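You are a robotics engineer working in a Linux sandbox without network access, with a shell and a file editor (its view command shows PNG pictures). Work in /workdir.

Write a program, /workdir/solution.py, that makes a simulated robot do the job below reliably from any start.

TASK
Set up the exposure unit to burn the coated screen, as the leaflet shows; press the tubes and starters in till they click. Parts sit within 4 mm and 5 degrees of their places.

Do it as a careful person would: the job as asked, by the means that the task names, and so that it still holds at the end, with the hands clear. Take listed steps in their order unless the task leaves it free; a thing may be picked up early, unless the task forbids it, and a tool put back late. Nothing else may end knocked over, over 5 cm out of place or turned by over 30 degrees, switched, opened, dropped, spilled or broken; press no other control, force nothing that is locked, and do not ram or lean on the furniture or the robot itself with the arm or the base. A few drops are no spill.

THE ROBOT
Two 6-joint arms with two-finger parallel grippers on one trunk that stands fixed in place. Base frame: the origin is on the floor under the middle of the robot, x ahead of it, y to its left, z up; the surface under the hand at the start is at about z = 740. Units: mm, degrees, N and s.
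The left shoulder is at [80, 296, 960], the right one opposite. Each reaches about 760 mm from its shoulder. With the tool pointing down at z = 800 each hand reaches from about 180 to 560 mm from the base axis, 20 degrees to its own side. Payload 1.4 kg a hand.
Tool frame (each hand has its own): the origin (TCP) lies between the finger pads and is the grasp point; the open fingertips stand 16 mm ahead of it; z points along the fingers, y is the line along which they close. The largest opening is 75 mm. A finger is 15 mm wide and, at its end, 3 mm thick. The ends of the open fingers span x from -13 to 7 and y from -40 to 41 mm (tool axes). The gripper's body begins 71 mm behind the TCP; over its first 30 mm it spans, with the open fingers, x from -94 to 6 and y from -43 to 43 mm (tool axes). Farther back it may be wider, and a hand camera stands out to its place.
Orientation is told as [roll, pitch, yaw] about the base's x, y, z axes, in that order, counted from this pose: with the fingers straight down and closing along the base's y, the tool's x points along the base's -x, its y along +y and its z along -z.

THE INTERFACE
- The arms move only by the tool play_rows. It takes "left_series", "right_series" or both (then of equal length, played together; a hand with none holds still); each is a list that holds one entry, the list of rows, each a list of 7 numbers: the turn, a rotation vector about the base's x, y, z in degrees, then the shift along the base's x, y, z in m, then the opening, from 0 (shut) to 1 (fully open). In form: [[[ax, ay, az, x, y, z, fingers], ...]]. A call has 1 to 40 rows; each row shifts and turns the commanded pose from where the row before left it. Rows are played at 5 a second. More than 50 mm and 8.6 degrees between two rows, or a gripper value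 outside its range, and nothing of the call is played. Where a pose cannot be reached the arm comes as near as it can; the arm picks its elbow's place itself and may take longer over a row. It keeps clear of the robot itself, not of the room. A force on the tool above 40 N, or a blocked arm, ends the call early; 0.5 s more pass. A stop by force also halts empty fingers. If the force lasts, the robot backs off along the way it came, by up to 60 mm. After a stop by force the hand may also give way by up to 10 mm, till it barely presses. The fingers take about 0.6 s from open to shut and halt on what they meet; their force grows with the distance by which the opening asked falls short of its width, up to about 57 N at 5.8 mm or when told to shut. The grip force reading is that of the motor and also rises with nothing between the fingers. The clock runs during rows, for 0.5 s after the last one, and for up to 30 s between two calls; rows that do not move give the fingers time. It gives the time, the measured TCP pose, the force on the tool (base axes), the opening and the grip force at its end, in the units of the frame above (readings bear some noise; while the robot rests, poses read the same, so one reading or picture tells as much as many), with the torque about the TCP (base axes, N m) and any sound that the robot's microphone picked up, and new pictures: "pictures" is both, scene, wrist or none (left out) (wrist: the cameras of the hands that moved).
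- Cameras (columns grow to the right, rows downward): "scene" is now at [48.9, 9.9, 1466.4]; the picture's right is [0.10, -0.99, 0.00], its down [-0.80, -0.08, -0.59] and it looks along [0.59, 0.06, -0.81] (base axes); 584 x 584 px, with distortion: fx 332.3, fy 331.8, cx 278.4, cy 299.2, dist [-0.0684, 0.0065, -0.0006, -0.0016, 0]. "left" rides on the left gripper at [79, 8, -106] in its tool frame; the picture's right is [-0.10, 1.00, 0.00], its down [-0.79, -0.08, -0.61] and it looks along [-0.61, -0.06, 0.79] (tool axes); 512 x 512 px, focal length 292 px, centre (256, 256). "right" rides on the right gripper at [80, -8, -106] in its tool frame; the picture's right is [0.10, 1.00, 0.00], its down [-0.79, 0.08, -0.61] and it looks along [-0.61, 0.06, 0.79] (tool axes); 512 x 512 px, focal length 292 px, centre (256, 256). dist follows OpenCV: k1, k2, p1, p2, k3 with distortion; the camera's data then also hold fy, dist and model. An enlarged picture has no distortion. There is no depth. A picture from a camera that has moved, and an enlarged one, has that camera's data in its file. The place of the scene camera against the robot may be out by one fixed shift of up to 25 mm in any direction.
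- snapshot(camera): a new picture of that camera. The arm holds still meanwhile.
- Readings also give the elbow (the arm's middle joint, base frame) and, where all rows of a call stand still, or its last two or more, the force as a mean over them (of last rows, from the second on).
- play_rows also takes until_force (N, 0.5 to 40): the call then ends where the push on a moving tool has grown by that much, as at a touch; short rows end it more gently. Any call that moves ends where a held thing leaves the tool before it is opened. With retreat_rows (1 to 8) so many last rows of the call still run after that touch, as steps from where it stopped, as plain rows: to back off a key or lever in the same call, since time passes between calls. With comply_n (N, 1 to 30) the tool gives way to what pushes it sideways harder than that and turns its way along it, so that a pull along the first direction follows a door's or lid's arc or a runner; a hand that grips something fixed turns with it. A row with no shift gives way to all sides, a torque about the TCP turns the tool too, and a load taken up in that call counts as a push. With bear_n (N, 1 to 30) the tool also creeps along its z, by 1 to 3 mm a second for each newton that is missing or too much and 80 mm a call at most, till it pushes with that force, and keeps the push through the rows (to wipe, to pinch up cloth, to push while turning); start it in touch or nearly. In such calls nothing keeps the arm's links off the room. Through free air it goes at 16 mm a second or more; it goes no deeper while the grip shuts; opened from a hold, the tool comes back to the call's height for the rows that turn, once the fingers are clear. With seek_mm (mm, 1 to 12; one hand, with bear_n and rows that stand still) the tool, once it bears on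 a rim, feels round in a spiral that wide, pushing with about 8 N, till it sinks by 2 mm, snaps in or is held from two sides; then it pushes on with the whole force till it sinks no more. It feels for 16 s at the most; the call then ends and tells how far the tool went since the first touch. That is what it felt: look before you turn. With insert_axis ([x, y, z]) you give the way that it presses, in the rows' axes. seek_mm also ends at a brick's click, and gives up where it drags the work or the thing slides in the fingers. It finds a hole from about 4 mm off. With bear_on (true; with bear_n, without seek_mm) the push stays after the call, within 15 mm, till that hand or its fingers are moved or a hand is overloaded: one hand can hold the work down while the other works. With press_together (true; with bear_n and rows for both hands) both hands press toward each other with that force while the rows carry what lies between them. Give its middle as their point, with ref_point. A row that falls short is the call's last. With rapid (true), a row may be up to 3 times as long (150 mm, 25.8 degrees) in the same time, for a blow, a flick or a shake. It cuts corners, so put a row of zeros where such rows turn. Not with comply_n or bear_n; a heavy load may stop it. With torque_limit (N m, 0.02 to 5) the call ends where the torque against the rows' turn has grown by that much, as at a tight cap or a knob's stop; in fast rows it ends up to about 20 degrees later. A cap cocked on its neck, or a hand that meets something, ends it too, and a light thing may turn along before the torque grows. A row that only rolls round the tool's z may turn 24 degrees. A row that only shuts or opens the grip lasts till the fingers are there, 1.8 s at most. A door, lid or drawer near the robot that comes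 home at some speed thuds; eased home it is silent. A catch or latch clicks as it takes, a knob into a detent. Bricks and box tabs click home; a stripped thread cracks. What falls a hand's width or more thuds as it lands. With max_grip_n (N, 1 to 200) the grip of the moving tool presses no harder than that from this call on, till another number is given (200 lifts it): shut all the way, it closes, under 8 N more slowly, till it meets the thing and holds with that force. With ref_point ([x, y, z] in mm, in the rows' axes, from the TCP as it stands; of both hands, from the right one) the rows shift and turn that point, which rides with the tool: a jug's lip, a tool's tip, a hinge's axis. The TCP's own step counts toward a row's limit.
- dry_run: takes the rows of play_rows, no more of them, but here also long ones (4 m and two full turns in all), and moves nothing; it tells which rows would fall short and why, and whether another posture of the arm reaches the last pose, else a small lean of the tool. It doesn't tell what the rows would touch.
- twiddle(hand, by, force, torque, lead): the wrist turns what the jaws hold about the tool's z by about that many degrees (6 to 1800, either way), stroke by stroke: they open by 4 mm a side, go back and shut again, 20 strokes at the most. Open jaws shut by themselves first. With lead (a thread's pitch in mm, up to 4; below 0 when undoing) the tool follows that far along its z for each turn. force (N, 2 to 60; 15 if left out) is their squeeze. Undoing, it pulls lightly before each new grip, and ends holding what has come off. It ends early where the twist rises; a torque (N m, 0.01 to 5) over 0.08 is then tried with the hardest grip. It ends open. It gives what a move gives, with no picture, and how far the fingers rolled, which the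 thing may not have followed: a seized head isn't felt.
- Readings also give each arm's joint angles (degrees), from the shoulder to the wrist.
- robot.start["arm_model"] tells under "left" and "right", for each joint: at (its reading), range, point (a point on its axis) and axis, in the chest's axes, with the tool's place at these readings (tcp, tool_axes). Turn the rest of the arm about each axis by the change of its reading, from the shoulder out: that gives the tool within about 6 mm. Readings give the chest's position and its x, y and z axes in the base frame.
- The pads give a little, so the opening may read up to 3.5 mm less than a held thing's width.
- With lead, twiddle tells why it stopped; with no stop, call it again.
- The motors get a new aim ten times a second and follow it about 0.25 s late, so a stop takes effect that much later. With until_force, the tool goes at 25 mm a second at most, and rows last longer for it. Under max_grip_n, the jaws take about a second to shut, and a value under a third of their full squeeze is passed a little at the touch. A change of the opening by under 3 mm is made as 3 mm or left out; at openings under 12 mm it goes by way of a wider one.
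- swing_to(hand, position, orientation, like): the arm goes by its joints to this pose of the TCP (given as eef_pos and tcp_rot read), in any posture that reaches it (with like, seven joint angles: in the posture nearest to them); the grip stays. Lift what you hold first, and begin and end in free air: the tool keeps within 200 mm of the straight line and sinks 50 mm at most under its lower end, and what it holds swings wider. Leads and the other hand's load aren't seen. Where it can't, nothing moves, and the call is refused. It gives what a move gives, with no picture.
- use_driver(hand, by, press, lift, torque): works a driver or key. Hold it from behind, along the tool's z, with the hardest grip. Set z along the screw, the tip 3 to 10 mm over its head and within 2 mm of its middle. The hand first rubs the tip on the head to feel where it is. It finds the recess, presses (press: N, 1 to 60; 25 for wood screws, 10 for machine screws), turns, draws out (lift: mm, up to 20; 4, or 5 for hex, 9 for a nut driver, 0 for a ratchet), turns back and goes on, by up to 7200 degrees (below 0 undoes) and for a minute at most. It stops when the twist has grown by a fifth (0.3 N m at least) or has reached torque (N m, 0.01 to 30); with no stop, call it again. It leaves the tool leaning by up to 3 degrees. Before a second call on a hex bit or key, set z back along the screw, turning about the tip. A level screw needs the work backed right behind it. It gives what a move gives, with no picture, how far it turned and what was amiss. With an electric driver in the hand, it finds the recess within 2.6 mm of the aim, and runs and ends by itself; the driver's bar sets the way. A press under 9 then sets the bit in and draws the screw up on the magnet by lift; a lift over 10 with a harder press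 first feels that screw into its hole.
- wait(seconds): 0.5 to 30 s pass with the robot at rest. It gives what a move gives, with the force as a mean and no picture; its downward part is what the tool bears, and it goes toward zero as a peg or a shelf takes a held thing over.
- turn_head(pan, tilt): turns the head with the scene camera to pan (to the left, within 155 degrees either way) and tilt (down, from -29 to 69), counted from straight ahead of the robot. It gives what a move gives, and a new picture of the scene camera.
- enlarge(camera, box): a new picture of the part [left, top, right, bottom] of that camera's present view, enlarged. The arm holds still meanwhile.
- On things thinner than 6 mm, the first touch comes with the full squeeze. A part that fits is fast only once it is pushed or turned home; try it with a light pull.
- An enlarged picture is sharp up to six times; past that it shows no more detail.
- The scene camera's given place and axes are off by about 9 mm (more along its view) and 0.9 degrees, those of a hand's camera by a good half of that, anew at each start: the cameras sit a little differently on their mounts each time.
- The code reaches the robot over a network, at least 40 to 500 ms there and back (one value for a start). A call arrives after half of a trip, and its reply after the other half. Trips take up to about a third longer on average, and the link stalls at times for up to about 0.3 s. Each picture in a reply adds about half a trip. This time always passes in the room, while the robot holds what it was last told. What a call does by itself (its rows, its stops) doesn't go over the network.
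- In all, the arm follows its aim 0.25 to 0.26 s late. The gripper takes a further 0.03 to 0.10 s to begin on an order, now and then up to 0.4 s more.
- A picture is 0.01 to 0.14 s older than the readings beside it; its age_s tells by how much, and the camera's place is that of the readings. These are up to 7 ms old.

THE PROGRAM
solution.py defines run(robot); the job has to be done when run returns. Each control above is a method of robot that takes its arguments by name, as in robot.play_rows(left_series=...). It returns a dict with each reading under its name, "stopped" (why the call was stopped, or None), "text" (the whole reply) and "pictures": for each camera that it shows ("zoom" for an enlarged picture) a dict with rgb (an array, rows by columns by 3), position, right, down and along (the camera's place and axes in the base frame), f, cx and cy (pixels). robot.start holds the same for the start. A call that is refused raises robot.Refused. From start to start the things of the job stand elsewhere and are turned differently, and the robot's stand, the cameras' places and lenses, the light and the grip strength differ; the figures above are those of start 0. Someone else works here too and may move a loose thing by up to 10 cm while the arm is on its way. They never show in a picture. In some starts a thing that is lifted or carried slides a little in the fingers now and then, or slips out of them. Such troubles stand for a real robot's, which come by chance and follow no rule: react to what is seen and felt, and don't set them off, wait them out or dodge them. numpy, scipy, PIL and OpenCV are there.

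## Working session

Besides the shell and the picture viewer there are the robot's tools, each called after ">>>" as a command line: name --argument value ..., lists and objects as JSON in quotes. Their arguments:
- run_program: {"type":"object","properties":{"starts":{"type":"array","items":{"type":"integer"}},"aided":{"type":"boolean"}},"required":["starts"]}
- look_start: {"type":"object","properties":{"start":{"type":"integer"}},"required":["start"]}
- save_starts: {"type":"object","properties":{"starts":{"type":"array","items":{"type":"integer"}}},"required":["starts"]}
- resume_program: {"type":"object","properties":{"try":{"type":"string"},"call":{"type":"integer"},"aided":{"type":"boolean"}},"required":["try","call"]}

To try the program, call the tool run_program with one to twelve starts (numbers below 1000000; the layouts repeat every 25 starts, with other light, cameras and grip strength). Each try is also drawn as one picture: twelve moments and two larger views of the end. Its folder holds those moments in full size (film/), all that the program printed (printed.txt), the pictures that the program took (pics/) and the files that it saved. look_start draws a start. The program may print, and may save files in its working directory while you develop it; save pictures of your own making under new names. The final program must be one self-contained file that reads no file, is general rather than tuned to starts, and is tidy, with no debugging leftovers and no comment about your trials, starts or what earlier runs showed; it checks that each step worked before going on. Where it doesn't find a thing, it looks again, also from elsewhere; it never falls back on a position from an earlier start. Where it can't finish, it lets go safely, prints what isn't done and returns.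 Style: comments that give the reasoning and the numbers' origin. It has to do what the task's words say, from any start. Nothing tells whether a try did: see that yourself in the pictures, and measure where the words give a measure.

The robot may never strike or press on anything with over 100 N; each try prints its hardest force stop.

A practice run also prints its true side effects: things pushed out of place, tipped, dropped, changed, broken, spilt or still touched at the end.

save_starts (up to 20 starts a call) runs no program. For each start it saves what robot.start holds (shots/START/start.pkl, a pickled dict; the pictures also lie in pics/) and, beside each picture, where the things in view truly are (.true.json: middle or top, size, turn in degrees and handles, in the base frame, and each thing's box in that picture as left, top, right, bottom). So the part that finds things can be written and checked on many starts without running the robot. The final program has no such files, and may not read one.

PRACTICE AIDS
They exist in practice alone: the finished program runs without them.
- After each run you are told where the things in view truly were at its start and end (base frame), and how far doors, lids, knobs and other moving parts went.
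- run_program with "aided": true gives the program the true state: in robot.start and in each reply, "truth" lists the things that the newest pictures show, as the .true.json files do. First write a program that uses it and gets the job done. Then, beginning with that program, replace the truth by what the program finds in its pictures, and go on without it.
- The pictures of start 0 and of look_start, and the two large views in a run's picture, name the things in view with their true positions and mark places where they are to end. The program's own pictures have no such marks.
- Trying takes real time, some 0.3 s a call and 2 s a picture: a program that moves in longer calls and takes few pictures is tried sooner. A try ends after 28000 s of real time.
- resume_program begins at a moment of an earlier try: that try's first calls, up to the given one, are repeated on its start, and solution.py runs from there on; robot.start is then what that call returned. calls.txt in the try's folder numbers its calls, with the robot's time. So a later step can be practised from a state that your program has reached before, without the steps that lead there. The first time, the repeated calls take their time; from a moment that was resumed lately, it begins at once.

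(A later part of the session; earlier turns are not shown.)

```bash
cd /workdir && cat src/90_job.py
```

```text
# ------------------------------------------------------------------------------------------------
# The job.
# ------------------------------------------------------------------------------------------------

class Job:
    def __init__(self, robot):
        self.world = World(robot)
        self.pan = robot.start['head pan, tilt'][0]  # the head starts out facing the work
        self.troubles = Trouble, robot.Refused, np.linalg.LinAlgError
        self.seated = []  # the things that are in place, in the order of the steps
        self.leg = None  # from the moment a hand sets out for a thing until it has let go again

    def park(self, *arms):
        """Raise arms out of the scene camera's view and of each other's way."""
        for arm in arms:
            angles = np.array([20. * arm.side, -15, -20, -10, 0, 0])
            if np.abs(angles - arm.angles).max() > 10:
                travel(self.world, arm, angles)

    def go(self, arm, T):
        self.park(*(other for other in self.world.arms if other is not arm))
        travel(self.world, arm, arm.angles_for(T)[0])

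    def watch(self, arms, thing, *more):
        """Look at a thing from close by, and then from another side; tells each time whether it was seen."""
        middle = apply(thing.pose(), thing.model.centres).mean(0)
        for arm, T in outlooks(self.world, arms, middle, 60 + thing.model.radius / 2):
            arm.open(75)
            self.go(arm, T)
            yield self.world.look(arm, *more, thing)[-1]

    def inspect(self, thing):
        thing.lost = thing.lost or not any(self.watch(self.world.arms, thing))

    def search(self):
        """Find all that is lost: with the head, at three angles, and then with the hands from above."""
        world = self.world
        turns = [(self.pan + pan, tilt) for pan, tilt in ((0, 58), (18, 64), (-18, 52))]
        spots = [(world.edge + x, y) for x in (330, 130) for y in (0, -250, 250, -450, 450)]
        for where in turns + spots:
            lost = world.lost()
            if not lost or where in spots and world.boards[0].lost:
                return
            if where in turns:
                self.park(*world.arms)
                world.survey(world.head, world.overview(*where))
            else:
                for arm, T in outlooks(world, world.arms, (*where, TABLE), 170)[:1]:
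                    self.go(arm, T)
                    region = np.repeat(where, 2) + (-170, 170, -170, 170)
                    world.survey(arm, overhead([arm.picture(block(*region, TABLE, TABLE + 1))], arm.camera(), region))
            if world.case in lost and not world.case.lost:  # it is large and crisp, and so shows the arms' errors best
                world.case.lost = not any([seen for arm in world.arms for seen in self.watch([arm], world.case)])
            for thing in sorted(set(lost) & set(world.things(world.case)), key=lambda thing: -thing.pose()[1, 3]):
                self.inspect(thing)

    def grip(self, leg):
        """Close the fingers on a thing. Gives False if it no longer lies as the leg was planned for."""
        world, arm, thing, planned = self.world, leg.arm, leg.thing, leg.thing.pose()
        self.leg = leg
        arm.open(leg.opening)
        self.go(arm, backed(planned @ leg.approach, HOVER))
        for distances in ((22,), (12, 5, 0)):
            if not world.look(arm, thing)[0]:
                raise Trouble(f'the {thing.kind.name} is not where it was')
            if displacement(thing.kind, thing.pose(), planned) > 5:
                self.let_go()
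                return False
            for distance in distances:  # short steps, each of which makes up for the last one's miss
                arm.move(backed(thing.pose() @ leg.approach, distance), free=distance > 0)
        arm.shut(thing.kind.squeeze)
        if not -4.5 < arm.width - leg.width < 2:
            raise Trouble(f'the fingers missed the {thing.kind.name}')
        return True

    def lift(self):
        leg, arm, thing = self.leg, self.leg.arm, self.leg.thing
        self.origin = arm.pose(), apply(thing.pose(), thing.model.corners)[:, 2].min()
        thing.put(thing.pose() @ leg.approach @ inv(leg.hold), spread(1.5, 1.5, 1.5, 2, 2, 2), arm)
        arm.held = thing
        for height in (LIFT, LIFT + 10):  # the first move shows how far the arm sags under the load
            arm.move(shift(z=height) @ self.origin[0])
        self.world.look(arm, thing)

    def let_go(self, T=None):
        """Open the fingers and draw back. A held thing is left at T."""
        arm, opening = self.leg.arm, self.leg.opening
        if arm.held:
            arm.held.put(T, spread(2, 2, 2, 2, 2, 2))
        arm.held, start = None, arm.pose()
        arm.open(opening)
        self.leg = None
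        for distance in (20, HOVER):
            arm.move(backed(start, distance), free=distance > 20)

    def lower(self, support):
        """Bring the held thing down on its target, which may be a seat on a support."""
        world, leg, arm, thing, kind = self.world, self.leg, self.leg.arm, self.leg.thing, self.leg.thing.kind
        supports, entry = ([*dict.fromkeys((world.case, support))], kind.entry) if support else ([], 0)
        local = inv(support.pose()) @ leg.target if support else None

        def target(height=0):
            return shift(z=height) @ (support.pose() @ local if support else leg.target)

        def goal(height):
            return target(height) @ inv(thing.pose()) @ arm.pose()

        self.go(arm, goal(entry + LIFT))
        for _ in range(3):
            seen = world.look(arm, *supports, thing)[:-1]
            arm.move(goal(entry + 13))
            if support and not any(seen + world.look(arm, *supports, thing)[:-1]):
                raise Trouble(f'the place for the {kind.name} cannot be seen')
            points, room = hand_points(round(arm.width))
            if clearance(apply(goal(0), points), room, world.bodies(thing)) < -3 or strain(arm, goal(0)) == np.inf:
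                raise Trouble(f'the {kind.name} has slid too far in the fingers')
            # Friction holds the arm back by some 3 mm either way, so it is lined up on the way down only.
            for height in entry + np.array([9, 5.5, 2.5]):
                arm.move(goal(height))
                if displacement(kind, thing.pose(), target(), (1, 1, 0)) < 1.3:
                    break
            above = 0
            for height in np.linspace(entry, -3, int(entry / 5) + 2):
                if above < 11:
                    arm.move(goal(height), 10, free=False)
                    above = gap(arm.pose(), goal(height))[2]
            above = gap(arm.pose(), goal(0))[2]
            if above > 2:
                arm.push(goal(0), 4)
                above = gap(arm.pose(), goal(0))[2]
            if not support or (above < 6 and self.press(goal(0)) if kind.clicks else above < 3.5):
                arm.move(shift(z=-1) @ arm.pose(), 10, free=False)
                return self.let_go(target())
            arm.move(goal(entry + LIFT))
        raise Trouble(f'the {kind.name} does not go in')

    def press(self, T):
        """Press harder and harder until the held thing clicks. The robot would stop at 40 N."""
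        arm = self.leg.arm
        for force in (6, 9, 12, 16, 20, 25, 30, 35):
            if arm.snaps == self.snaps:
                arm.push(T, force)
        return arm.snaps > self.snaps

    def carry(self, leg, support):
        """Make one leg. Tells whether the thing has been seen in its seat on the support."""
        world, arm, thing = self.world, leg.arm, leg.thing
        support = support if leg.last else None
        local = inv(support.pose()) @ leg.target if support else None
        if not self.grip(leg):
            return False
        self.lift()
        self.snaps = arm.snaps
        self.lower(support)
        if not support:
            if not world.look(arm, thing)[0]:
                self.inspect(thing)
            return False
        supports, seen = [*dict.fromkeys((world.case, support))], False
        if not thing.kind.clicks:
            for sight in itertools.chain([world.look(arm, *supports, thing)[-1]], self.watch(world.arms, thing, *supports)):
                seen |= sight
                if sight and displacement(thing.kind, thing.pose(), support.pose() @ local) < 4:
                    break
            else:
                thing.lost = not seen
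                raise Trouble(f'the {thing.kind.name} does not lie in its place')
        thing.put(support.pose() @ local, spread(.6, .6, .2, .2, .2, .4), support)
        return True

    def drag(self, leg):
        """Slide the case by its wall. Each short step leans harder by what the last one fell short."""
        arm, case = leg.arm, leg.thing
        if self.grip(leg):
            start, before, lag = arm.pose(), case.pose(), arm.lag
            way = gap(leg.target @ inv(before) @ start, start) * LEVEL_STEP
            for part in np.minimum(1, np.arange(1, norm(way) / 8 + 4) * 8 / norm(way)):
                arm.move(nudge(start, part * way), 8)
                arm.lag = lag + (arm.lag - lag) * LEVEL_STEP
            arm.lag = lag
            arm.move(arm.pose(), 8, free=False)
            case.put(nudge(before, gap(arm.pose() @ inv(start) @ before, before) * LEVEL_STEP), spread(8, 8, .1, .05, .05, 5))
            self.let_go()
            self.inspect(case)

    def empty_hand(self):
        """End a leg that went wrong. What is still in the fingers goes back to where it was taken from."""
        arm, thing = self.leg.arm, self.leg.thing
        arm.send([], rest=3)
        if arm.held and arm.width < 3:
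            thing.lost, arm.held = True, None
        if not arm.held:
            return self.let_go()
        T, ground = self.origin
        lowest = apply(T @ inv(arm.pose()) @ thing.pose(), thing.model.corners)[:, 2].min()
        T = shift(z=max(ground - lowest, 0)) @ T
        arm.move(shift(z=10) @ arm.pose())
        self.go(arm, shift(z=LIFT) @ T)
        for height in (10, 4, -2):
            arm.move(shift(z=height) @ T, free=height > 0)
        self.let_go(thing.pose())

    def attempt(self, action, *arguments):
        """Repeat an action until it is done, setting things right after each trouble."""
        failures, suspects = 0, []
        for _ in range(20):
            try:
                if self.leg:
                    suspects = [self.leg.thing, self.world.case]
                    self.empty_hand()
                while suspects:
                    self.inspect(suspects.pop())
                if action(*arguments, failures):
                    return
            except self.troubles as trouble:
                print('Trying again:', trouble)
                failures += 1
                if failures == 8:
                    break
        raise Trouble('it went wrong too often')

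    def prepare(self, failures):
        """Find everything, and bring the case within easy reach."""
        self.search()
        if self.world.case.lost:
            raise Trouble('the case cannot be found')
        leg = plan_drag(self.world) if failures < 3 and self.drags < 3 else None
        if leg:
            self.drags += 1
            self.drag(leg)
        return not leg

    def advance(self, failures):
        """Make one more leg toward the next step; tells whether that has completed it."""
        world, (kind, below, local) = self.world, STEPS[len(self.seated)]
        self.search()
        if world.case.lost:
            raise Trouble('the case cannot be found')
        support = next(thing for thing in (world.case, *self.seated) if thing.kind is below)
        things = [thing for thing in world.things(*self.seated) if thing.kind is kind]
        if self.latest in things and not failures:
            things = [self.latest]
        legs = [leg for thing in things if (leg := plan(world, thing, support.pose() @ local, failures))]
        if not legs:
            raise Trouble(f'there is no {kind.name} that can be brought to its place')
        leg = min(legs, key=lambda leg: leg.cost)
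        self.latest = leg.thing
        if self.carry(leg, support):
            self.seated.append(leg.thing)
            return True

    def work(self):
        self.drags, self.latest = 0, None
        for arm in self.world.arms:
            self.world.calibrate_camera(arm)
        self.attempt(self.prepare)
        while len(self.seated) < len(STEPS):
            self.attempt(self.advance)

    def rest(self, failures):
        self.park(*self.world.arms)
        return True


def run(robot):
    job = Job(robot)
    for action in (job.work, lambda: job.attempt(job.rest)):
        try:
            action()
        except job.troubles as trouble:
            print('Giving up:', trouble)
    left = [kind.name for kind, _, _ in STEPS[len(job.seated):]]
    print('Not put in: ' + ', '.join(left) if left else 'The exposure unit is set up.')
```

```bash
cd /workdir && cat src/10_geometry.py src/20_model.py src/35_kinds.py
```

```text
import copy
import functools
import itertools

import cv2
import numpy as np
from numpy.lib.stride_tricks import sliding_window_view
from scipy.linalg import block_diag
from scipy.spatial import ConvexHull
from scipy.spatial.transform import Rotation

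# ------------------------------------------------------------------------------------------------
# Geometry. Poses are 4 x 4 matrices (or stacks of them); units are mm and degrees.
# ------------------------------------------------------------------------------------------------

X, Y, Z = np.eye(3)
LEVEL_STEP = np.array([1, 1, 0, 0, 0, 1])  # the part of a step that keeps a thing on the table
inv = np.linalg.inv
norm = np.linalg.norm


def unit(v):
    return v / norm(v, axis=-1, keepdims=True)


def rot(vector):
    """The rotation matrix of a rotation vector."""
    flat = Rotation.from_rotvec(np.radians(vector).reshape(-1, 3))
    return flat.as_matrix().reshape(np.shape(vector)[:-1] + (3, 3))


def pose(R=np.eye(3), p=(0, 0, 0)):
    T = np.zeros(np.broadcast_shapes(np.shape(R)[:-2], np.shape(p)[:-1]) + (4, 4))
    T[..., :3, :3], T[..., :3, 3], T[..., 3, 3] = R, p, 1
    return T


def shift(x=0, y=0, z=0):
    return pose(p=(x, y, z))


def turn(axis, degrees):
    return pose(rot(np.multiply.outer(degrees, axis)))


def apply(T, points):
    return np.asarray(points, float) @ T[..., :3, :3].swapaxes(-1, -2) + T[..., None, :3, 3]


def nudge(T, step):
    """T shifted by step[:3] and turned about its own origin by step[3:], both in the outer axes."""
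    return pose(rot(step[..., 3:]) @ T[..., :3, :3], T[..., :3, 3] + step[..., :3])


def gap(A, B):
    """The step that nudges B into A."""
    R = A[..., :3, :3] @ B[..., :3, :3].swapaxes(-1, -2)
    angle = Rotation.from_matrix(R.reshape(-1, 3, 3)).as_rotvec(degrees=True).reshape(R.shape[:-1])
    return np.concatenate([A[..., :3, 3] - B[..., :3, 3], angle], -1)


def heading(v):
    return np.degrees(np.arctan2(v[..., 1], v[..., 0]))


def angle_between(a, b):
    return np.degrees(np.arccos(np.clip((unit(a) * unit(b)).sum(-1), -1, 1)))


def spread(*sigma):
    """A covariance matrix from standard deviations."""
    return np.diag(np.square(np.hstack(sigma), dtype=float))


def turned(cov, R):
    """The covariance of a step, told in other axes."""
    both = np.kron(np.eye(2), R)
    return both @ cov @ both.T


# ------------------------------------------------------------------------------------------------
# The arms' kinematics, with the lengths and ranges of the robot's arm model. The six angles are
# the turn of the shoulder, the pitch of upper arm, forearm and wrist, the hand's sideways lean
# and its roll; side is 1 for the left arm and -1 for the right.
# ------------------------------------------------------------------------------------------------

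DOWN = turn(Y, 180)  # the tool at roll, pitch and yaw 0
UPPER_ARM, FOREARM, WRIST, HAND = 264., np.array([245., 0, 60]), 74., np.array([-44., 0, -166.3])
LOWEST, HIGHEST = np.array([[-148, -88, -88, -178, -88, -118], [148, 118, 75, -2, 88, 118]])


def shoulder(side):
    return np.array([60., 300 * side, 960])


def forward(side, angles):
    """The pose of the TCP."""
    a = np.moveaxis(np.asarray(angles, float), -1, 0)
    return (shift(*shoulder(side)) @ turn(Z, a[0]) @ shift(x=20) @ turn(Y, a[1]) @ shift(z=UPPER_ARM)
            @ turn(Y, a[2]) @ shift(*FOREARM) @ turn(Y, a[3]) @ shift(z=-WRIST) @ turn(X, a[4])
            @ turn(Z, a[5]) @ shift(*HAND) @ DOWN)


def inverse(side, T):
    """The angles for a pose of the TCP, elbow up, and how many mm of reach are left to spare."""
    R = T[..., :3, :3] @ DOWN[:3, :3]
    w = T[..., :3, 3] - R @ HAND - shoulder(side)
    yaw = np.arctan2(w[..., 1], w[..., 0])
    c, s = np.cos(yaw)[..., None], np.sin(yaw)[..., None]
    out, across = c * R[..., 0, :] + s * R[..., 1, :], c * R[..., 1, :] - s * R[..., 0, :]
    pitch = np.arctan2(out[..., 2], R[..., 2, 2])
    lean, roll = -np.arcsin(np.clip(across[..., 2], -1, 1)), np.arctan2(across[..., 0], across[..., 1])
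    x = np.hypot(w[..., 0], w[..., 1]) - 20 + WRIST * np.sin(pitch)
    z = w[..., 2] + WRIST * np.cos(pitch)
    a, b, d = UPPER_ARM, norm(FOREARM), np.hypot(x, z)
    upper = np.arctan2(x, z) - np.arccos(np.clip((a * a + d * d - b * b) / (2 * a * d), -1, 1))
    elbow = np.arccos(np.clip((d * d - a * a - b * b) / (2 * a * b), -1, 1)) - np.arctan2(FOREARM[0], FOREARM[2])
    return np.degrees(np.stack([yaw, upper, elbow, pitch - upper - elbow, lean, roll], -1)), a + b - d
# ------------------------------------------------------------------------------------------------
# Models: things are built of convex solids, each of one material.
# ------------------------------------------------------------------------------------------------

# A material's usual colour in the pictures, the spread of its log brightness and how widely its hue
# varies (1 for paint, more for metal that mirrors what is around it). Only the differences across
# an edge are ever used, so the light and a camera's colour cast drop out. What lies behind a model
# is taken for the first one, the wood of the table. Anything may lie behind a finger, so it is
# given that same colour, which expects no particular step.
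MATERIALS = {
    'wood': ((150, 122, 78), .35, 1), 'blue': ((62, 95, 122), .4, 1), 'black': ((42, 42, 42), .35, 1),
    'hole': ((20, 18, 16), .3, 1), 'white': ((185, 182, 170), .3, 1), 'floor': ((135, 132, 128), .45, 1),
    'yellow': ((205, 165, 35), .3, 1), 'purple': ((78, 55, 125), .35, 1), 'orange': ((190, 95, 38), .3, 1),
    'green': ((45, 115, 62), .3, 1), 'lamp': ((185, 178, 195), .3, 1), 'film': ((175, 175, 178), .3, 1),
    'beech': ((160, 125, 75), .35, 1), 'steel': ((85, 85, 85), .6, 1), 'mirror': ((82, 72, 55), .5, 3),
    'cap': ((130, 118, 95), .6, 4), 'chrome': ((130, 135, 125), .7, 1),
    'cradle': ((105, 75, 45), .35, 1), 'finger': ((150, 122, 78), .4, 1),
    'board': ((160, 130, 80), .35, 1), 'room': ((110, 110, 105), 1, 6),
    'hand': ((48, 47, 46), .4, 1), 'clear': ((0, 0, 0), 1, 1)}
MATERIAL = {name: i for i, name in enumerate(MATERIALS)}


def block(x0, x1, y0, y1, z0, z1):
    return np.array([(x, y, z) for x in (x0, x1) for y in (y0, y1) for z in (z0, z1)], float)


def prism(axis, start, end, section):
    """A section of (across, z) points, drawn out along 'x' or 'y'."""
    return np.array([(a, u, z) if axis == 'x' else (u, a, z) for a in (start, end) for u, z in section], float)


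def lathe(profile, x=0, y=0, sides=24):
    """A profile of (radius, z) points, spun about an upright axis through x, y."""
    a = np.arange(sides) * 2 * np.pi / sides
    return np.vstack([np.c_[x + r * np.cos(a), y + r * np.sin(a), np.full(sides, z)] for r, z in profile])


def mirrored(solids, *axes):
    """The solids together with their mirror images along the given axes."""
    for axis in axes:
        solids = solids + [(points * (1 - 2 * axis), *rest) for points, *rest in solids]
    return solids


class Model:
    """Solids are (corner points, material) or (corner points, material, radius of the edges).

    'clear' solids are in the way but not seen; 'hand' solids hide things but are not looked for.
    """

    def __init__(self, solids):
        self.solids, edges, normals, rounding = [], [], [], []
        for points, material, *radius in solids:
            hull = ConvexHull(points)
            planes = hull.equations
            same = np.abs(planes[:, None] - planes[None]).max(2) < 1e-4
            self.solids.append((planes[np.unique(same.argmax(1))], MATERIAL[material], points))
            for i, (face, neighbours) in enumerate(zip(hull.simplices, hull.neighbors)):
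                for k, j in enumerate(neighbours):
                    if i < j and not same[i, j] and material not in ('clear', 'hand'):
                        edges.append(points[np.delete(face, k)])
                        normals.append(planes[[i, j], :3])
                        rounding.append(sum(radius))
        self.edges, self.normals, self.rounding = np.array(edges), np.array(normals), np.array(rounding)
        self.boxes = np.array([(points.min(0), points.max(0)) for *_, points in self.solids])
        self.centres, self.radii = self.boxes.mean(1), norm(self.boxes[:, 1] - self.boxes[:, 0], axis=1) / 2
        self.opaque = np.array([material != MATERIAL['clear'] for _, material, _ in self.solids])
        points = np.vstack([points for *_, points in self.solids])
        self.corners = points[ConvexHull(points).vertices]
        self.radius = norm(np.ptp(points, axis=0)) / 2


def cast(bodies, rays):
    """Depth, material and normal where unit rays from the origin first meet the (model, pose) bodies."""
    depth, material, normal = np.full(len(rays), np.inf), np.zeros(len(rays), int), np.zeros((len(rays), 3))
    for model, T in bodies:
        R = T[:3, :3]
        origin, directions = -R.T @ T[:3, 3], rays @ R
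        centres = model.centres - origin
        near = (centres ** 2).sum(1)[:, None] - (centres @ directions.T) ** 2 < model.radii[:, None] ** 2
        for k in np.flatnonzero(near.any(1) & model.opaque):
            planes, stuff, _ = model.solids[k]
            i = np.flatnonzero(near[k])
            slope = directions[i] @ planes[:, :3].T
            t = -(planes[:, :3] @ origin + planes[:, 3]) / np.where(np.abs(slope) < 1e-9, 1e-9, slope)
            entries = np.where(slope <= -1e-9, t, -np.inf)
            entry = entries.max(1)
            hit = (entry < np.where(slope > -1e-9, t, np.inf).min(1)) & (entry > 0) & (entry < depth[i])
            i = i[hit]
            depth[i], material[i], normal[i] = entry[hit], stuff, planes[entries.argmax(1)[hit], :3] @ R.T
    return depth, material, normal
# ------------------------------------------------------------------------------------------------
# Kinds of things: how each may lie, which turns leave it as it was, and how it can be gripped.
# ------------------------------------------------------------------------------------------------

def grips(points, up, closing, width, depths, leans=range(-70, 71, 10), cost=0.):
    """Grips as (pose of the tool on the thing, width, cost).

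    The fingers close along `closing`, either way round, and may lean about that line, for there
    their pads stay flat on the thing. The tips pass a point by one of the depths; the first point
    and the first depth are the best.
    """
    found = []
    for (i, point), (j, depth), lean, y in itertools.product(enumerate(points), enumerate(depths), leans,
                                                             (closing, -closing)):
        z = rot(y * lean) @ -up
        found.append((pose(np.c_[np.cross(y, z), y, z], point + z * (depth - TIP)), width, cost + .5 * (i > 0) + .5 * j))
    return found


class Kind:
    """rests are (pose on level ground at the origin, the range of yaws that look different)."""

    def __init__(self, name, solids, rests, alike=(np.eye(4),), ways=(), entry=0., squeeze=57, clicks=False):
        self.name, self.model, self.rests, self.alike = name, Model(solids), rests, np.array(alike)
        self.entry = entry  # how far above its seat it first meets what guides it in
        self.squeeze, self.clicks, self.round = squeeze, clicks, len(alike) > 2
        self.grips, self.widths, self.costs = (np.array([way[k] for way in ways]) for k in range(3))
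        low, high = self.model.corners.min(0), self.model.corners.max(0)
        axes = [np.linspace(a, b, int((b - a) / 22) + 2) for a, b in zip(low, high)]
        self.filling = np.stack(np.meshgrid(*axes), -1).reshape(-1, 3)  # points all through its box


def yawed(rests, step, leans=(0,)):
    """The rests, leaning by these angles and turned in steps of about so many degrees."""
    return np.concatenate([turn(Z, np.linspace(0, span, int(np.ceil(span / step)) or 1, endpoint=False))
                           @ turn(Y, lean) @ rest for rest, span in rests for lean in leans])


LEVEL, LYING, FLIPPED = np.eye(4), turn(Y, 90), turn(Y, 180)
HALF_TURN, SPINS = turn(Z, [0, 180]), turn(Z, np.arange(0, 360, 15))
AROUND = range(-130, 131, 5)  # leans from the axis of a round thing, from over its top to beyond its side

CASE = Kind('case', case_solids(), [(LEVEL, 360)],
            ways=[way for wall, across in ((108, X), (-108, X), (84, Y), (-84, Y))
                  for way in grips([wall * across + 46 * Z], Z, across, 12, (10,))])
DECK = Model([(block(-200, 170, -470, 470, 600, 900), 'clear')]  # the robot's own stand, with the room that it keeps
             + mirrored([(lathe([(80, 900), (80, 1100)], 60, 300), 'clear')], Y))
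WALL, LAUNDRY = (Model([(block(0, 1000, 0, y, TABLE, TABLE + z), 'clear')]) for y, z in ((300, 800), (-300, 65)))
LEAFLET = Kind('leaflet', leaflet_solids(), [(turn(Z, -120), 60)])  # it faces the robot
BOARD, LAMP_BOARD = Kind('board', board_solids(), []), Kind('lamp board', lamp_board_solids(), [])
TUBE = Kind('tube', tube_solids(), [(shift(z=8) @ LYING, 180)], np.r_[SPINS, SPINS @ FLIPPED],
            grips([(0, 0, 0), (0, 0, -25), (0, 0, 25)], X, Y, 16, (5.5, 3.5))[::2], entry=17.3, squeeze=30, clicks=True)
STARTER = Kind('starter', starter_solids(), [(shift(z=18), 0), (shift(z=10.5) @ LYING, 360), (shift(z=18) @ FLIPPED, 0)],
               SPINS, grips([(0, 0, 8), (0, 0, 2)], Z, Y, 21, (8, 5), AROUND)[::2]
               + grips([(0, 0, 0)], X, Z, 36, (5,), (0,), cost=2), entry=9, squeeze=40, clicks=True)
GLASS = Kind('glass', glass_solids(), [(LEVEL, 360)], entry=9,
             ways=[way for x in (-93.7, 93.7) for way in grips([(x, 0, 19)], Z, X, 21.5, (12, 9))
                   + grips([(x, 0, 19)], Z, Y, 9.6, (12, 9), cost=1)])
FILM = Kind('film', film_solids(), [(LEVEL, 360)], entry=20.5, squeeze=25,
            ways=grips([(x, 56, 7) for x in (0, -20, 20, -40, 40)], Z, Y, 14, (4, 1, -2)))
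SCREEN = Kind('screen', screen_solids(), [(LEVEL, 180)], HALF_TURN, entry=10,
              ways=grips([(0, 47, 12), (-20, 47, 12), (20, 47, 12)], Z, Y, 16, (7, 4))
              + grips([(67, 0, 12), (67, -18, 12), (67, 18, 12)], Z, X, 16, (7, 4), cost=.5))
PAD = Kind('pad', pad_solids(), [(LEVEL, 180)], HALF_TURN, entry=18.4,
           ways=grips([(0, 0, 37)], Z, X, 12, (9, 6)) + grips([(0, 0, 37)], Z, Y, 50, (9, 6), cost=.5)
           + [way for closing in rot(np.outer(range(0, 180, 30), Z)) @ X
              for way in grips([(37, 0, 34)], Z, closing, 7.6, (6,), cost=4)])
WEIGHT = Kind('weight', weight_solids(), [(shift(z=18), 0), (shift(z=18) @ LYING, 180)], np.r_[SPINS, SPINS @ FLIPPED],
              grips([(0, 0, 3)], Z, Y, 36, (13, 9), range(-90, 91, 5))[::2], entry=16.3)
PARTS = {GLASS: 1, FILM: 1, SCREEN: 1, PAD: 1, TUBE: 3, STARTER: 3, WEIGHT: 2}  # large ones first

# The leaflet's steps: what goes in, on what, and where on that.
STEPS = ([(TUBE, CASE, shift(TUBE_X, y, 28) @ LYING) for y in ROWS]
         + [(STARTER, CASE, shift(SOCKET_X, y, 30)) for y in ROWS]
         + [(GLASS, CASE, shift(z=56)), (FILM, GLASS, shift(0, 12, 4)), (SCREEN, GLASS, shift(0, -2, 4.6)),
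            (PAD, SCREEN, shift(z=1.6))] + [(WEIGHT, PAD, shift(x, 0, 41.7)) for x in (-37, 37)])


def displacement(kind, A, B, axes=(1, 1, 1)):
    """How far, along these axes, the corners of a thing at A are from where they would be at B."""
    corners = kind.model.corners * (Z if kind.round else 1)  # of a round thing, only the axis
    return norm((apply(A @ kind.alike, corners) - apply(B, corners)) * axes, axis=-1).max(1).min()
```

```bash
cd /workdir && cat src/60_robot.py src/70_world.py
```

```text
# ------------------------------------------------------------------------------------------------
# The robot. Its readings and its cameras' places are off by millimetres and degrees, so one Kalman
# filter holds these errors together with the poses of all things, and every picture corrects both.
# ------------------------------------------------------------------------------------------------

class Belief:
    def __init__(self):
        self.x, self.P = np.zeros(0), np.zeros((0, 0))

    def add(self, cov):
        """New unknowns; gives their slots in the state."""
        self.x, self.P = np.r_[self.x, np.zeros(len(cov))], block_diag(self.P, cov)
        return np.arange(len(self.x) - len(cov), len(self.x))

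    def fade(self, slots, keep, cov):
        """Keep that share of some unknowns and add fresh doubt to them."""
        self.x[slots] *= keep
        self.P[slots] *= keep
        self.P[:, slots] *= keep
        self.P[np.ix_(slots, slots)] += cov

    def expect(self, measure):
        """The pose that measure(state) should have, and its slopes along all unknowns."""
        poses = measure(self.x + .01 * np.eye(len(self.x) + 1, len(self.x), -1))
        return poses[0], gap(poses[1:], poses[0]).T / .01

    def surprise(self, slopes, noise, info, pull):
        """The square of how many standard deviations a measured pose would move what is expected."""
        cov = slopes @ self.P @ slopes.T + noise
        weights = np.linalg.solve(np.eye(6) + info @ cov, pull)
        return weights @ cov @ weights

    def learn(self, slopes, noise, info, pull):
        """Take in a measured pose that comes as normal equations, which may be singular."""
        gain = self.P @ slopes.T @ inv(np.eye(6) + info @ (slopes @ self.P @ slopes.T + noise))
        self.x = self.x + gain @ pull
        self.P = self.P - gain @ info @ slopes @ self.P
        self.P = (self.P + self.P.T) / 2


class Thing:
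    """Something that lies on the table, or rides on a carrier: an arm or another thing."""

    def __init__(self, belief, kind):
        self.belief, self.kind, self.model, self.slots = belief, kind, kind.model, belief.add(np.eye(6))
        self.carrier, self.base, self.lost = None, None, True

    def put(self, T, cov, carrier=None):
        frame = carrier.pose() if carrier else np.eye(4)
        self.carrier, self.base, self.lost = carrier, inv(frame) @ T, False
        self.belief.fade(self.slots, 0, np.zeros((6, 6)))
        self.doubt(cov)

    def known(self):
        return not self.lost and (not isinstance(self.carrier, Thing) or self.carrier.known())

    def imagined(self, T):
        """A stand-in that lies at T, for planning ahead."""
        twin = copy.copy(self)
        twin.carrier, twin.base = None, nudge(T, -self.belief.x[self.slots])
        return twin

    def doubt(self, cov):
        cov = self.unspun(cov)
        self.belief.fade(self.slots, 1, turned(cov, self.carrier.pose()[:3, :3].T) if self.carrier else cov)

    def unspun(self, cov):
        """A covariance without the spin of a round thing, which no picture can tell."""
        axis = self.pose()[:3, 2] * self.kind.round
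        keep = block_diag(np.eye(3), np.eye(3) - np.outer(axis, axis))
        return keep @ cov @ keep

    def freedom(self):
        """How it may have moved unnoticed: pushed over the table, slid in the fingers, or within its seat."""
        if self.carrier is None:
            return spread(10, 10, 3, 3, 3, 8) if self.kind in PARTS else spread(10, 10, 0, 0, 0, 4)
        return self.unspun(spread(4, 4, 4, 7, 7, 7)) if isinstance(self.carrier, Arm) else spread(1, 1, .1, .1, .1, .7)

    def pose(self, x=None):
        x = self.belief.x if x is None else x
        local = nudge(self.base, x[..., self.slots])
        return self.carrier.pose(x) @ local if self.carrier else local


class Eye:
    """A camera. correction(state) carries its given pose into its true one."""

    def __init__(self, robot, belief, name):
        self.robot, self.belief, self.name = robot, belief, name
        self.lens = robot.start['pictures'][name]

    def camera(self, view=None):
        """Its true pose, or that of a view made of what it sees now."""
        return self.correction(self.belief.x) @ (view or self).given

    def picture(self, points, margin=0.):
        """A view that is enlarged, up to four times, on the points and so many mm around them."""
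        lens, size = self.lens, len(self.lens['rgb'])
        seen = apply(inv(self.camera()), points)
        depth = np.maximum(seen[:, 2:], 30)
        flat = np.clip(seen[:, :2] / depth, -1.2, 1.2)
        k1, k2 = lens.get('dist', (0, 0))[:2]
        squared = (flat ** 2).sum(1, keepdims=True)
        pixels = (lens['cx'], lens['cy']) + lens['f'] * flat * (1 + k1 * squared + k2 * squared ** 2)
        low, high = (pixels - margin * lens['f'] / depth).min(0), (pixels + margin * lens['f'] / depth).max(0)
        low, high = np.clip([low, high], 0, size)
        least = max(size / 8, 56 * lens['f'] / depth.mean())  # no pixel finer than the models are true, 0.2 mm
        half = min(max((high - low).max() / 2, least), size / 2)
        if half > .45 * size:
            return View(self.robot.snapshot(camera=self.name)['pictures'][self.name])
        middle = np.clip((low + high) / 2, half, size - half)
        box = np.r_[middle - half, middle + half].tolist()
        return View(self.robot.enlarge(camera=self.name, box=box)['pictures']['zoom'])


class Head(Eye):
    def __init__(self, robot, belief):
        super().__init__(robot, belief, 'scene')
        self.given = View(self.lens).given
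        self.offset = belief.add(spread(12, 12, 12))  # the one fixed shift of up to 25 mm
        self.mount = belief.add(spread(5, 5, 8, .6, .6, .6))

    def correction(self, x):
        mount = nudge(np.eye(4), x[..., self.mount])
        return pose(p=x[..., self.offset]) @ self.given @ mount @ inv(self.given)

    def face(self, pan, tilt):
        view = View(self.robot.turn_head(pan=float(pan), tilt=float(tilt))['pictures']['scene'])
        self.given = view.given
        return view


class Arm(Eye):
    """An arm with its gripper and camera. It is told true poses, and works out what to command.

    The readings are off mainly by a fixed angle in each joint, the most in the wrist, in such a
    way that the TCP is about right in the middle of the arm's own half of the table. What that
    leaves unexplained is the play: about 1 mm and 0.3 degrees that change as the arm moves on.
    """
    PLAY = spread(1.2, 1.2, 1.2, .35, .35, .35)
    STIFFNESS = np.array([80, 80, 80, 10, 10, 10])  # N m per radian: force readings over the joints' lag

    def __init__(self, robot, belief, name):
        super().__init__(robot, belief, name)
        self.side = 1 if name == 'left' else -1
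        self.middle = inverse(self.side, shift(420, 250 * self.side, 800) @ DOWN)[0]
        self.zeros = belief.add(spread(1, 1, 1.3, 2.7, 1.7, 2.4))
        self.offset = belief.add(spread(4, 4, 4))
        self.mount = belief.add(spread(3.5, 3.5, 5, .35, .35, .35))
        self.play = belief.add(self.PLAY)
        self.reading = self.command = self.read(robot.start)
        self.seat = inv(self.reading) @ View(self.lens).given  # of the camera on the tool
        self.lag = np.zeros(6)  # of the reading behind the command, in free air
        self.opening, self.held, self.snaps = 75., None, 0
        self.note(robot.start)

    def read(self, reply):
        R = Rotation.from_euler('xyz', reply[self.name + '_tcp_rot'], degrees=True).as_matrix()
        return pose(R @ DOWN[:3, :3], reply[self.name + '_eef_pos'])

    def note(self, reply):
        """Take over the readings of a reply; the play is new after some 150 mm or 40 degrees."""
        before, self.reading = self.reading, self.read(reply)
        step = gap(self.reading, before)
        keep = np.exp(-(1 + norm(step[:3])) / 150 - norm(step[3:]) / 40)
        self.belief.fade(self.play, keep, (1 - keep ** 2) * self.PLAY)
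        self.angles, self.given = inverse(self.side, self.reading)[0], self.reading @ self.seat
        self.width, self.force = reply[self.name + '_width'], np.array(reply[self.name + '_force'])
        self.snaps += 'snap' in reply['text'].partition('heard:')[2]

    def drift(self, x):
        """The shift that goes with the joints' errors."""
        erring = forward(self.side, self.middle + x[..., self.zeros])
        return x[..., self.offset] + x[..., self.play[:3]] + forward(self.side, self.middle)[:3, 3] - erring[..., :3, 3]

    def pose(self, x=None, angles=None):
        """The tool's true pose, now or at other readings of the joints."""
        x = self.belief.x if x is None else x
        T = forward(self.side, (self.angles if angles is None else angles) + x[..., self.zeros])
        return nudge(T, np.concatenate([self.drift(x), x[..., self.play[3:]]], -1))

    def angles_for(self, T):
        """What the joints read when the tool truly is at T, and the reach to spare there."""
        x = self.belief.x
        angles, spare = inverse(self.side, nudge(T, -np.r_[self.drift(x), x[self.play[3:]]]))
        return angles - x[self.zeros], spare

    def correction(self, x):
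        return self.pose(x) @ self.seat @ nudge(np.eye(4), x[..., self.mount]) @ inv(self.given)

    def send(self, commands, speed=40, rest=0, **options):
        """Move the command through these poses, so many mm a row, and stay for some rows."""
        rows = []
        for command in commands:
            step, self.command = gap(command, self.command), command
            count = int(np.ceil(max(norm(step[:3]) / speed, norm(step[3:]) / (speed / 5), 1e-3)))
            rows += [np.r_[step[3:] / count, step[:3] / count / 1000, self.opening / 75].tolist()] * count
        rows += [[0.] * 6 + [self.opening / 75]] * rest
        for i in range(0, len(rows), 40):
            reply = self.robot.play_rows(**{self.name + '_series': [rows[i:i + 40]]}, **options)
            self.note(reply)
            if reply['stopped']:
                self.command = self.reading  # as the robot does after a stop
                raise Trouble(f"the {self.name} arm was stopped: {reply['stopped']}")
            if commands and 'out of reach' in reply['text']:
                self.send([], rest=2)  # the robot has cut the command short, and the arm now shows where
                self.command = nudge(self.reading, self.lag)
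                raise Trouble(f'the {self.name} arm fell short')

    def follow(self, angles, speed=40, free=True):
        """Go through these readings of the joints. The command leads by what the arm lagged before."""
        self.send(list(nudge(forward(self.side, angles), self.lag)), speed)
        if free:
            self.lag = gap(self.command, self.reading)

    def move(self, T, speed=20, free=True):
        self.follow([self.angles_for(T)[0]], speed, free)

    def push(self, T, force):
        """Bear straight down at T: each soft joint is told to go on by the angle that gives its torque."""
        angles = self.angles_for(T)[0]
        levers = gap(forward(self.side, angles + .01 * np.eye(6)), forward(self.side, angles))[:, 2] / np.radians(10)
        self.follow([angles - np.degrees(levers * force / self.STIFFNESS)], 15, free=False)

    def open(self, width):
        """The fingers need 0.6 s for their whole way and may start 0.5 s late."""
        if abs(min(width, 75) - self.opening) >= 3:
            self.opening = float(min(width, 75))
            self.send([], rest=3)

    def shut(self, squeeze):
        self.opening = 0.
        self.send([], rest=6, max_grip_n=squeeze)


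class Trouble(Exception):
    """A step has gone wrong in a way that a fresh look and another try may mend."""
# ------------------------------------------------------------------------------------------------
# The world as the robot knows it, and the looks that keep it up to date.
# ------------------------------------------------------------------------------------------------

REGION = (200, 900, -720, 720)  # x and y of the table, as far as the arms reach and a little more
MAYBE, SURE = .4, .55  # true fits score 0.6 to 0.95 in a sharp picture, chance ones mostly under 0.45


def near_box(points, reach, low, high):
    """Which of the points (3, n) are within their reach of a box."""
    i = np.flatnonzero(points[2] - reach < high[2])
    for k in range(3):
        i = i[np.abs(points[k, i] - (low[k] + high[k]) / 2) < reach[i] + (high[k] - low[k]) / 2]
    return i


def clearance(points, room, bodies, limit=20):
    """The least distance, up to the limit, from each set of points (..., k, 3) to the table and the bodies."""
    flat, room = np.ascontiguousarray(points.reshape(-1, 3).T), np.broadcast_to(room, points.shape[:-1]).ravel()
    free = np.minimum(flat[2] - TABLE, room + limit)
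    low, high = flat.min(1, initial=1e4) - 70, flat.max(1, initial=-1e4) + 70
    for model, T in bodies:
        corners = apply(T, model.corners)
        if (corners.max(0) > low).all() and (corners.min(0) < high).all():
            near = near_box(flat, free.clip(0), corners.min(0), corners.max(0))
            local, nearest = T[:3, :3].T @ (flat[:, near] - T[:3, 3:]), free[near]
            for (planes, _, _), box in zip(model.solids if len(near) else (), model.boxes):
                i = near_box(local, nearest.clip(0), *box)
                nearest[i] = np.minimum(nearest[i], (planes[:, :3] @ local[:, i] + planes[:, 3:]).max(0))
            free[near] = nearest
    return (free - room).reshape(points.shape[:-1]).min(-1)


class World:
    def __init__(self, robot):
        self.belief = Belief()
        self.head = Head(robot, self.belief)
        self.arms = [Arm(robot, self.belief, name) for name in ('left', 'right')]
        self.case, self.leaflet = Thing(self.belief, CASE), Thing(self.belief, LEAFLET)
        self.boards = [Thing(self.belief, BOARD), Thing(self.belief, LAMP_BOARD)]
        self.parts = [Thing(self.belief, kind) for kind, count in PARTS.items() for _ in range(count)]
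        self.edge, self.random = REGION[0], np.random.default_rng(0)

    def things(self, *without):
        """All that has been found and not been lost since."""
        return [thing for thing in (self.case, self.leaflet, *self.boards, *self.parts) if thing.known() and thing not in without]

    def lost(self):
        return [thing for thing in (self.case, *self.parts) if thing.lost]

    def bodies(self, *without):
        """Models and poses of all that the hands must keep clear of.

        That includes what is too far out to be looked at: a wall may stand from 300 mm beyond the
        middle of the left board, and laundry lies beyond the right one and the parts around it.
        """
        bodies = [(thing.model, thing.pose()) for thing in self.things(*without)] + [(DECK, LEVEL)]
        if not self.boards[0].lost:
            left, right = (board.pose()[1, 3] for board in self.boards)
            right = min([right - 270] + [thing.pose()[1, 3] - 55 for thing in self.things() if not thing.carrier])
            bodies += [(WALL, shift(y=left + 300)), (LAUNDRY, shift(y=right))]
        return bodies

    def around(self, eye, view, thing):
        """What may hide the thing or lie behind it, in the camera's frame. Boards are wood like the table."""
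        to_camera = inv(eye.camera(view))
        bodies = [(other.model, other.pose()) for other in self.things(thing, *self.boards)]
        bodies += [(hand_model(round(arm.width)), arm.pose()) for arm in self.arms]
        return [(model, to_camera @ T) for model, T in bodies]

    def expect(self, eye, view, thing):
        return self.belief.expect(lambda x: inv(eye.correction(x) @ view.given) @ thing.pose(x))

    def learn(self, eye, view, thing, fit):
        """The filter trusts a fit only as far as the model is true (0.15 mm) and edges are sharp (half a pixel)."""
        M, slopes = self.expect(eye, view, thing)
        distance = norm(M[:3, 3])
        error = np.hypot(.15, .5 * distance / view.f)
        noise = spread([error] * 3, [np.degrees(1.5 * error / thing.model.radius)] * 3)
        noise[:3, :3] += np.outer(M[:3, 3], M[:3, 3]) * (error / thing.model.radius) ** 2
        measured = slopes, noise, fit.info, fit.pull + fit.info @ gap(fit.M, M)
        if self.belief.surprise(*measured) > 20:  # more than the robot's errors explain, so the thing has moved
            if fit.score < SURE:
                return False
            thing.doubt(thing.freedom())
        self.belief.learn(*measured)
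        return True

    def look(self, eye, *things):
        """Measure things in one picture, and tell for each whether it was seen."""
        view = eye.picture(np.vstack([apply(thing.pose(), thing.model.corners) for thing in things]), 15)
        return [self.measure(eye, view, thing) for thing in things]

    def measure(self, eye, view, thing):
        """Fit a thing where it should be and, unless that is plainly right, where it may have got to."""
        M, slopes = self.expect(eye, view, thing)
        cov = 2 * slopes @ self.belief.P @ slopes.T + spread([.7] * 6)
        others = self.around(eye, view, thing)
        fit = locate(view, thing.model, M, cov, others)
        if fit.score < .8:
            wider = locate(view, thing.model, M, cov + turned(thing.freedom(), eye.camera()[:3, :3].T), others)
            if wider.score > max(fit.score + .03, SURE):
                fit = wider
        if fit.score < (SURE if np.trace(cov[:2, :2]) > 50 else MAYBE) or fit.count < 25:  # chance needs room
            return False
        return self.learn(eye, view, thing, fit)

    def calibrate_camera(self, arm):
        """Find where the hand's camera sits on the tool, from the fingertips in its picture."""
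        view = arm.picture(apply(arm.pose(), block(-25, 7, -45, 45, -28, TIP)), 10)
        M, slopes = self.belief.expect(lambda x: inv(arm.correction(x) @ view.given) @ arm.pose(x))
        fit = locate(view, fingertips(round(arm.width, 1)), M, 2 * slopes @ self.belief.P @ slopes.T)
        if fit.score > SURE:
            self.belief.learn(slopes, spread(.3, .3, .5, .3, .3, .3), fit.info, fit.pull + fit.info @ gap(fit.M, M))
        return fit.score > SURE

    def overview(self, pan, tilt):
        """An overhead view of the table, from the scene camera's picture and eight enlargements."""
        views = [self.head.face(pan, tilt)]
        xs, ys = np.linspace(*REGION[:2], 3), np.linspace(*REGION[2:], 5)
        for x, y in itertools.product(range(2), range(4)):
            views.append(self.head.picture(block(*xs[x:x + 2], *ys[y:y + 2], TABLE, TABLE + 1), 15))
        return overhead(views, self.head.camera(), REGION)

    def survey(self, eye, top):
        """Search an overhead view for all that is not yet found or has been lost."""
        for kind in (CASE, LEAFLET, *PARTS):
            if kind is TUBE and self.boards[0].lost:
                self.find_boards(eye, top)
            for effort in (1, 2):
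                self.find(eye, top, kind, effort)
            if self.case.lost:
                return

    def find(self, eye, top, kind, effort):
        """Search for the lost things of one kind; those not found stay lost."""
        lost = [thing for thing in (self.case, self.leaflet, *self.parts) if thing.kind is kind and thing.lost]
        if not lost:
            return
        camera, fixed = eye.camera(top), kind in (CASE, LEAFLET)
        # Parts lie on the table or 9 mm higher on a board, or lean across its edge, small ones by 25 degrees.
        lean = .05 if fixed else 550 / kind.model.radius
        rests = yawed(kind.rests, np.clip(1100 / kind.model.radius, 4, 20), (0,) if effort == 1 else (-lean, 0, lean))
        candidates = [M for M in scan(top, kind.model, shift(z=TABLE + 7 * (not fixed)) @ rests)
                      if self.possible(kind, camera @ M)][:3 + 2 * len(lost)]
        if kind is GLASS:  # only its pins and the gaps between its guides tell its back from its front
            candidates += [M @ HALF_TURN[1] for M in candidates[:2]]
        cov = effort * spread(5, 5, 10, lean / 3 + 1, lean / 3 + 1, 5)

        def fit_in(view, M):
            return locate(view, kind.model, inv(view.given) @ top.given @ M, turned(cov, eye.camera(view)[:3, :3].T),
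                          self.around(eye, view, None), 2 * effort ** 2)

        for fit, rest in sorted(((fit_in(top, M), camera @ M) for M in candidates), key=lambda entry: -entry[0].score):
            T = eye.camera(top) @ fit.M
            if not lost or fit.score < MAYBE or not self.possible(kind, T):
                continue
            if kind is LEAFLET:
                return self.pin(eye, top, self.leaflet, fit.M)
            view = eye.picture(apply(T, kind.model.corners), 12)
            fit = fit_in(view, fit.M)
            if fit.score > SURE:
                thing = lost.pop()
                thing.put(nudge(rest, gap(eye.camera(view) @ fit.M, rest) * LEVEL_STEP),
                          spread(100, 100, .1 if fixed else 5, lean / 2, lean / 2, 20))
                self.learn(eye, view, thing, fit)
                if not fixed:  # from afar, a small flaw of the model looks like a large change of distance
                    thing.doubt(spread(3, 3, 5, 2, 2, 1))

    def possible(self, kind, T):
        """Whether a thing at T would be on the table, before the leaflet and not in another's place."""
        points = apply(T, np.r_[[kind.model.centres.mean(0)], .6 * kind.model.corners + .4 * kind.model.centres.mean(0)])
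        for other in self.things(*self.boards):
            low, high = other.model.corners.min(0), other.model.corners.max(0)
            if other is self.leaflet:
                low, high = low - (60, 0, 0), high + (60, 500, 0)
            local = apply(inv(other.pose()), points)
            if ((local > low - (0, 0, 10)) & (local < high)).all(1).any():
                return False
        return T[0, 3] > (self.case.pose()[0, 3] if kind is LEAFLET else self.edge - 10)

    def find_boards(self, eye, top):
        """Find the boards, and from them the table's edge, which is 215 mm before their middles."""
        camera, covered = eye.camera(top), np.zeros(top.rgb.shape[:2], np.uint8)
        for thing in self.things():
            pixels = top.pixel(apply(inv(camera) @ thing.pose(), thing.model.corners))
            cv2.fillConvexPoly(covered, cv2.convexHull(np.int32(pixels)), 1)
        for board, M in zip(self.boards, grained_boards(top, covered > 0)):
            fit = locate(top, board.model, M, spread(6, 6, 3, .3, .3, 1.5), self.around(eye, top, board), 6)
            self.pin(eye, top, board, fit.M)
        self.edge = np.mean([board.pose()[0, 3] for board in self.boards]) - 215

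    def pin(self, eye, top, thing, M):
        """Put a roughly modelled thing on the table by its direction and yaw alone.

        That tells nothing about the camera, but lets the thing move along when the camera is corrected.
        """
        T, ray = eye.camera(top) @ M, unit(M[:3, 3])
        thing.put(shift(*T[:2, 3], TABLE) @ turn(Z, heading(T[:3, 0])), spread(300, 300, .1, .05, .05, 30))
        info = block_diag(np.eye(3) - np.outer(ray, ray), spread(0, 0, 1))
        expected, slopes = self.expect(eye, top, thing)
        self.belief.learn(slopes, spread(3, 3, 3, 1, 1, 1), info, info @ gap(M, expected))
```

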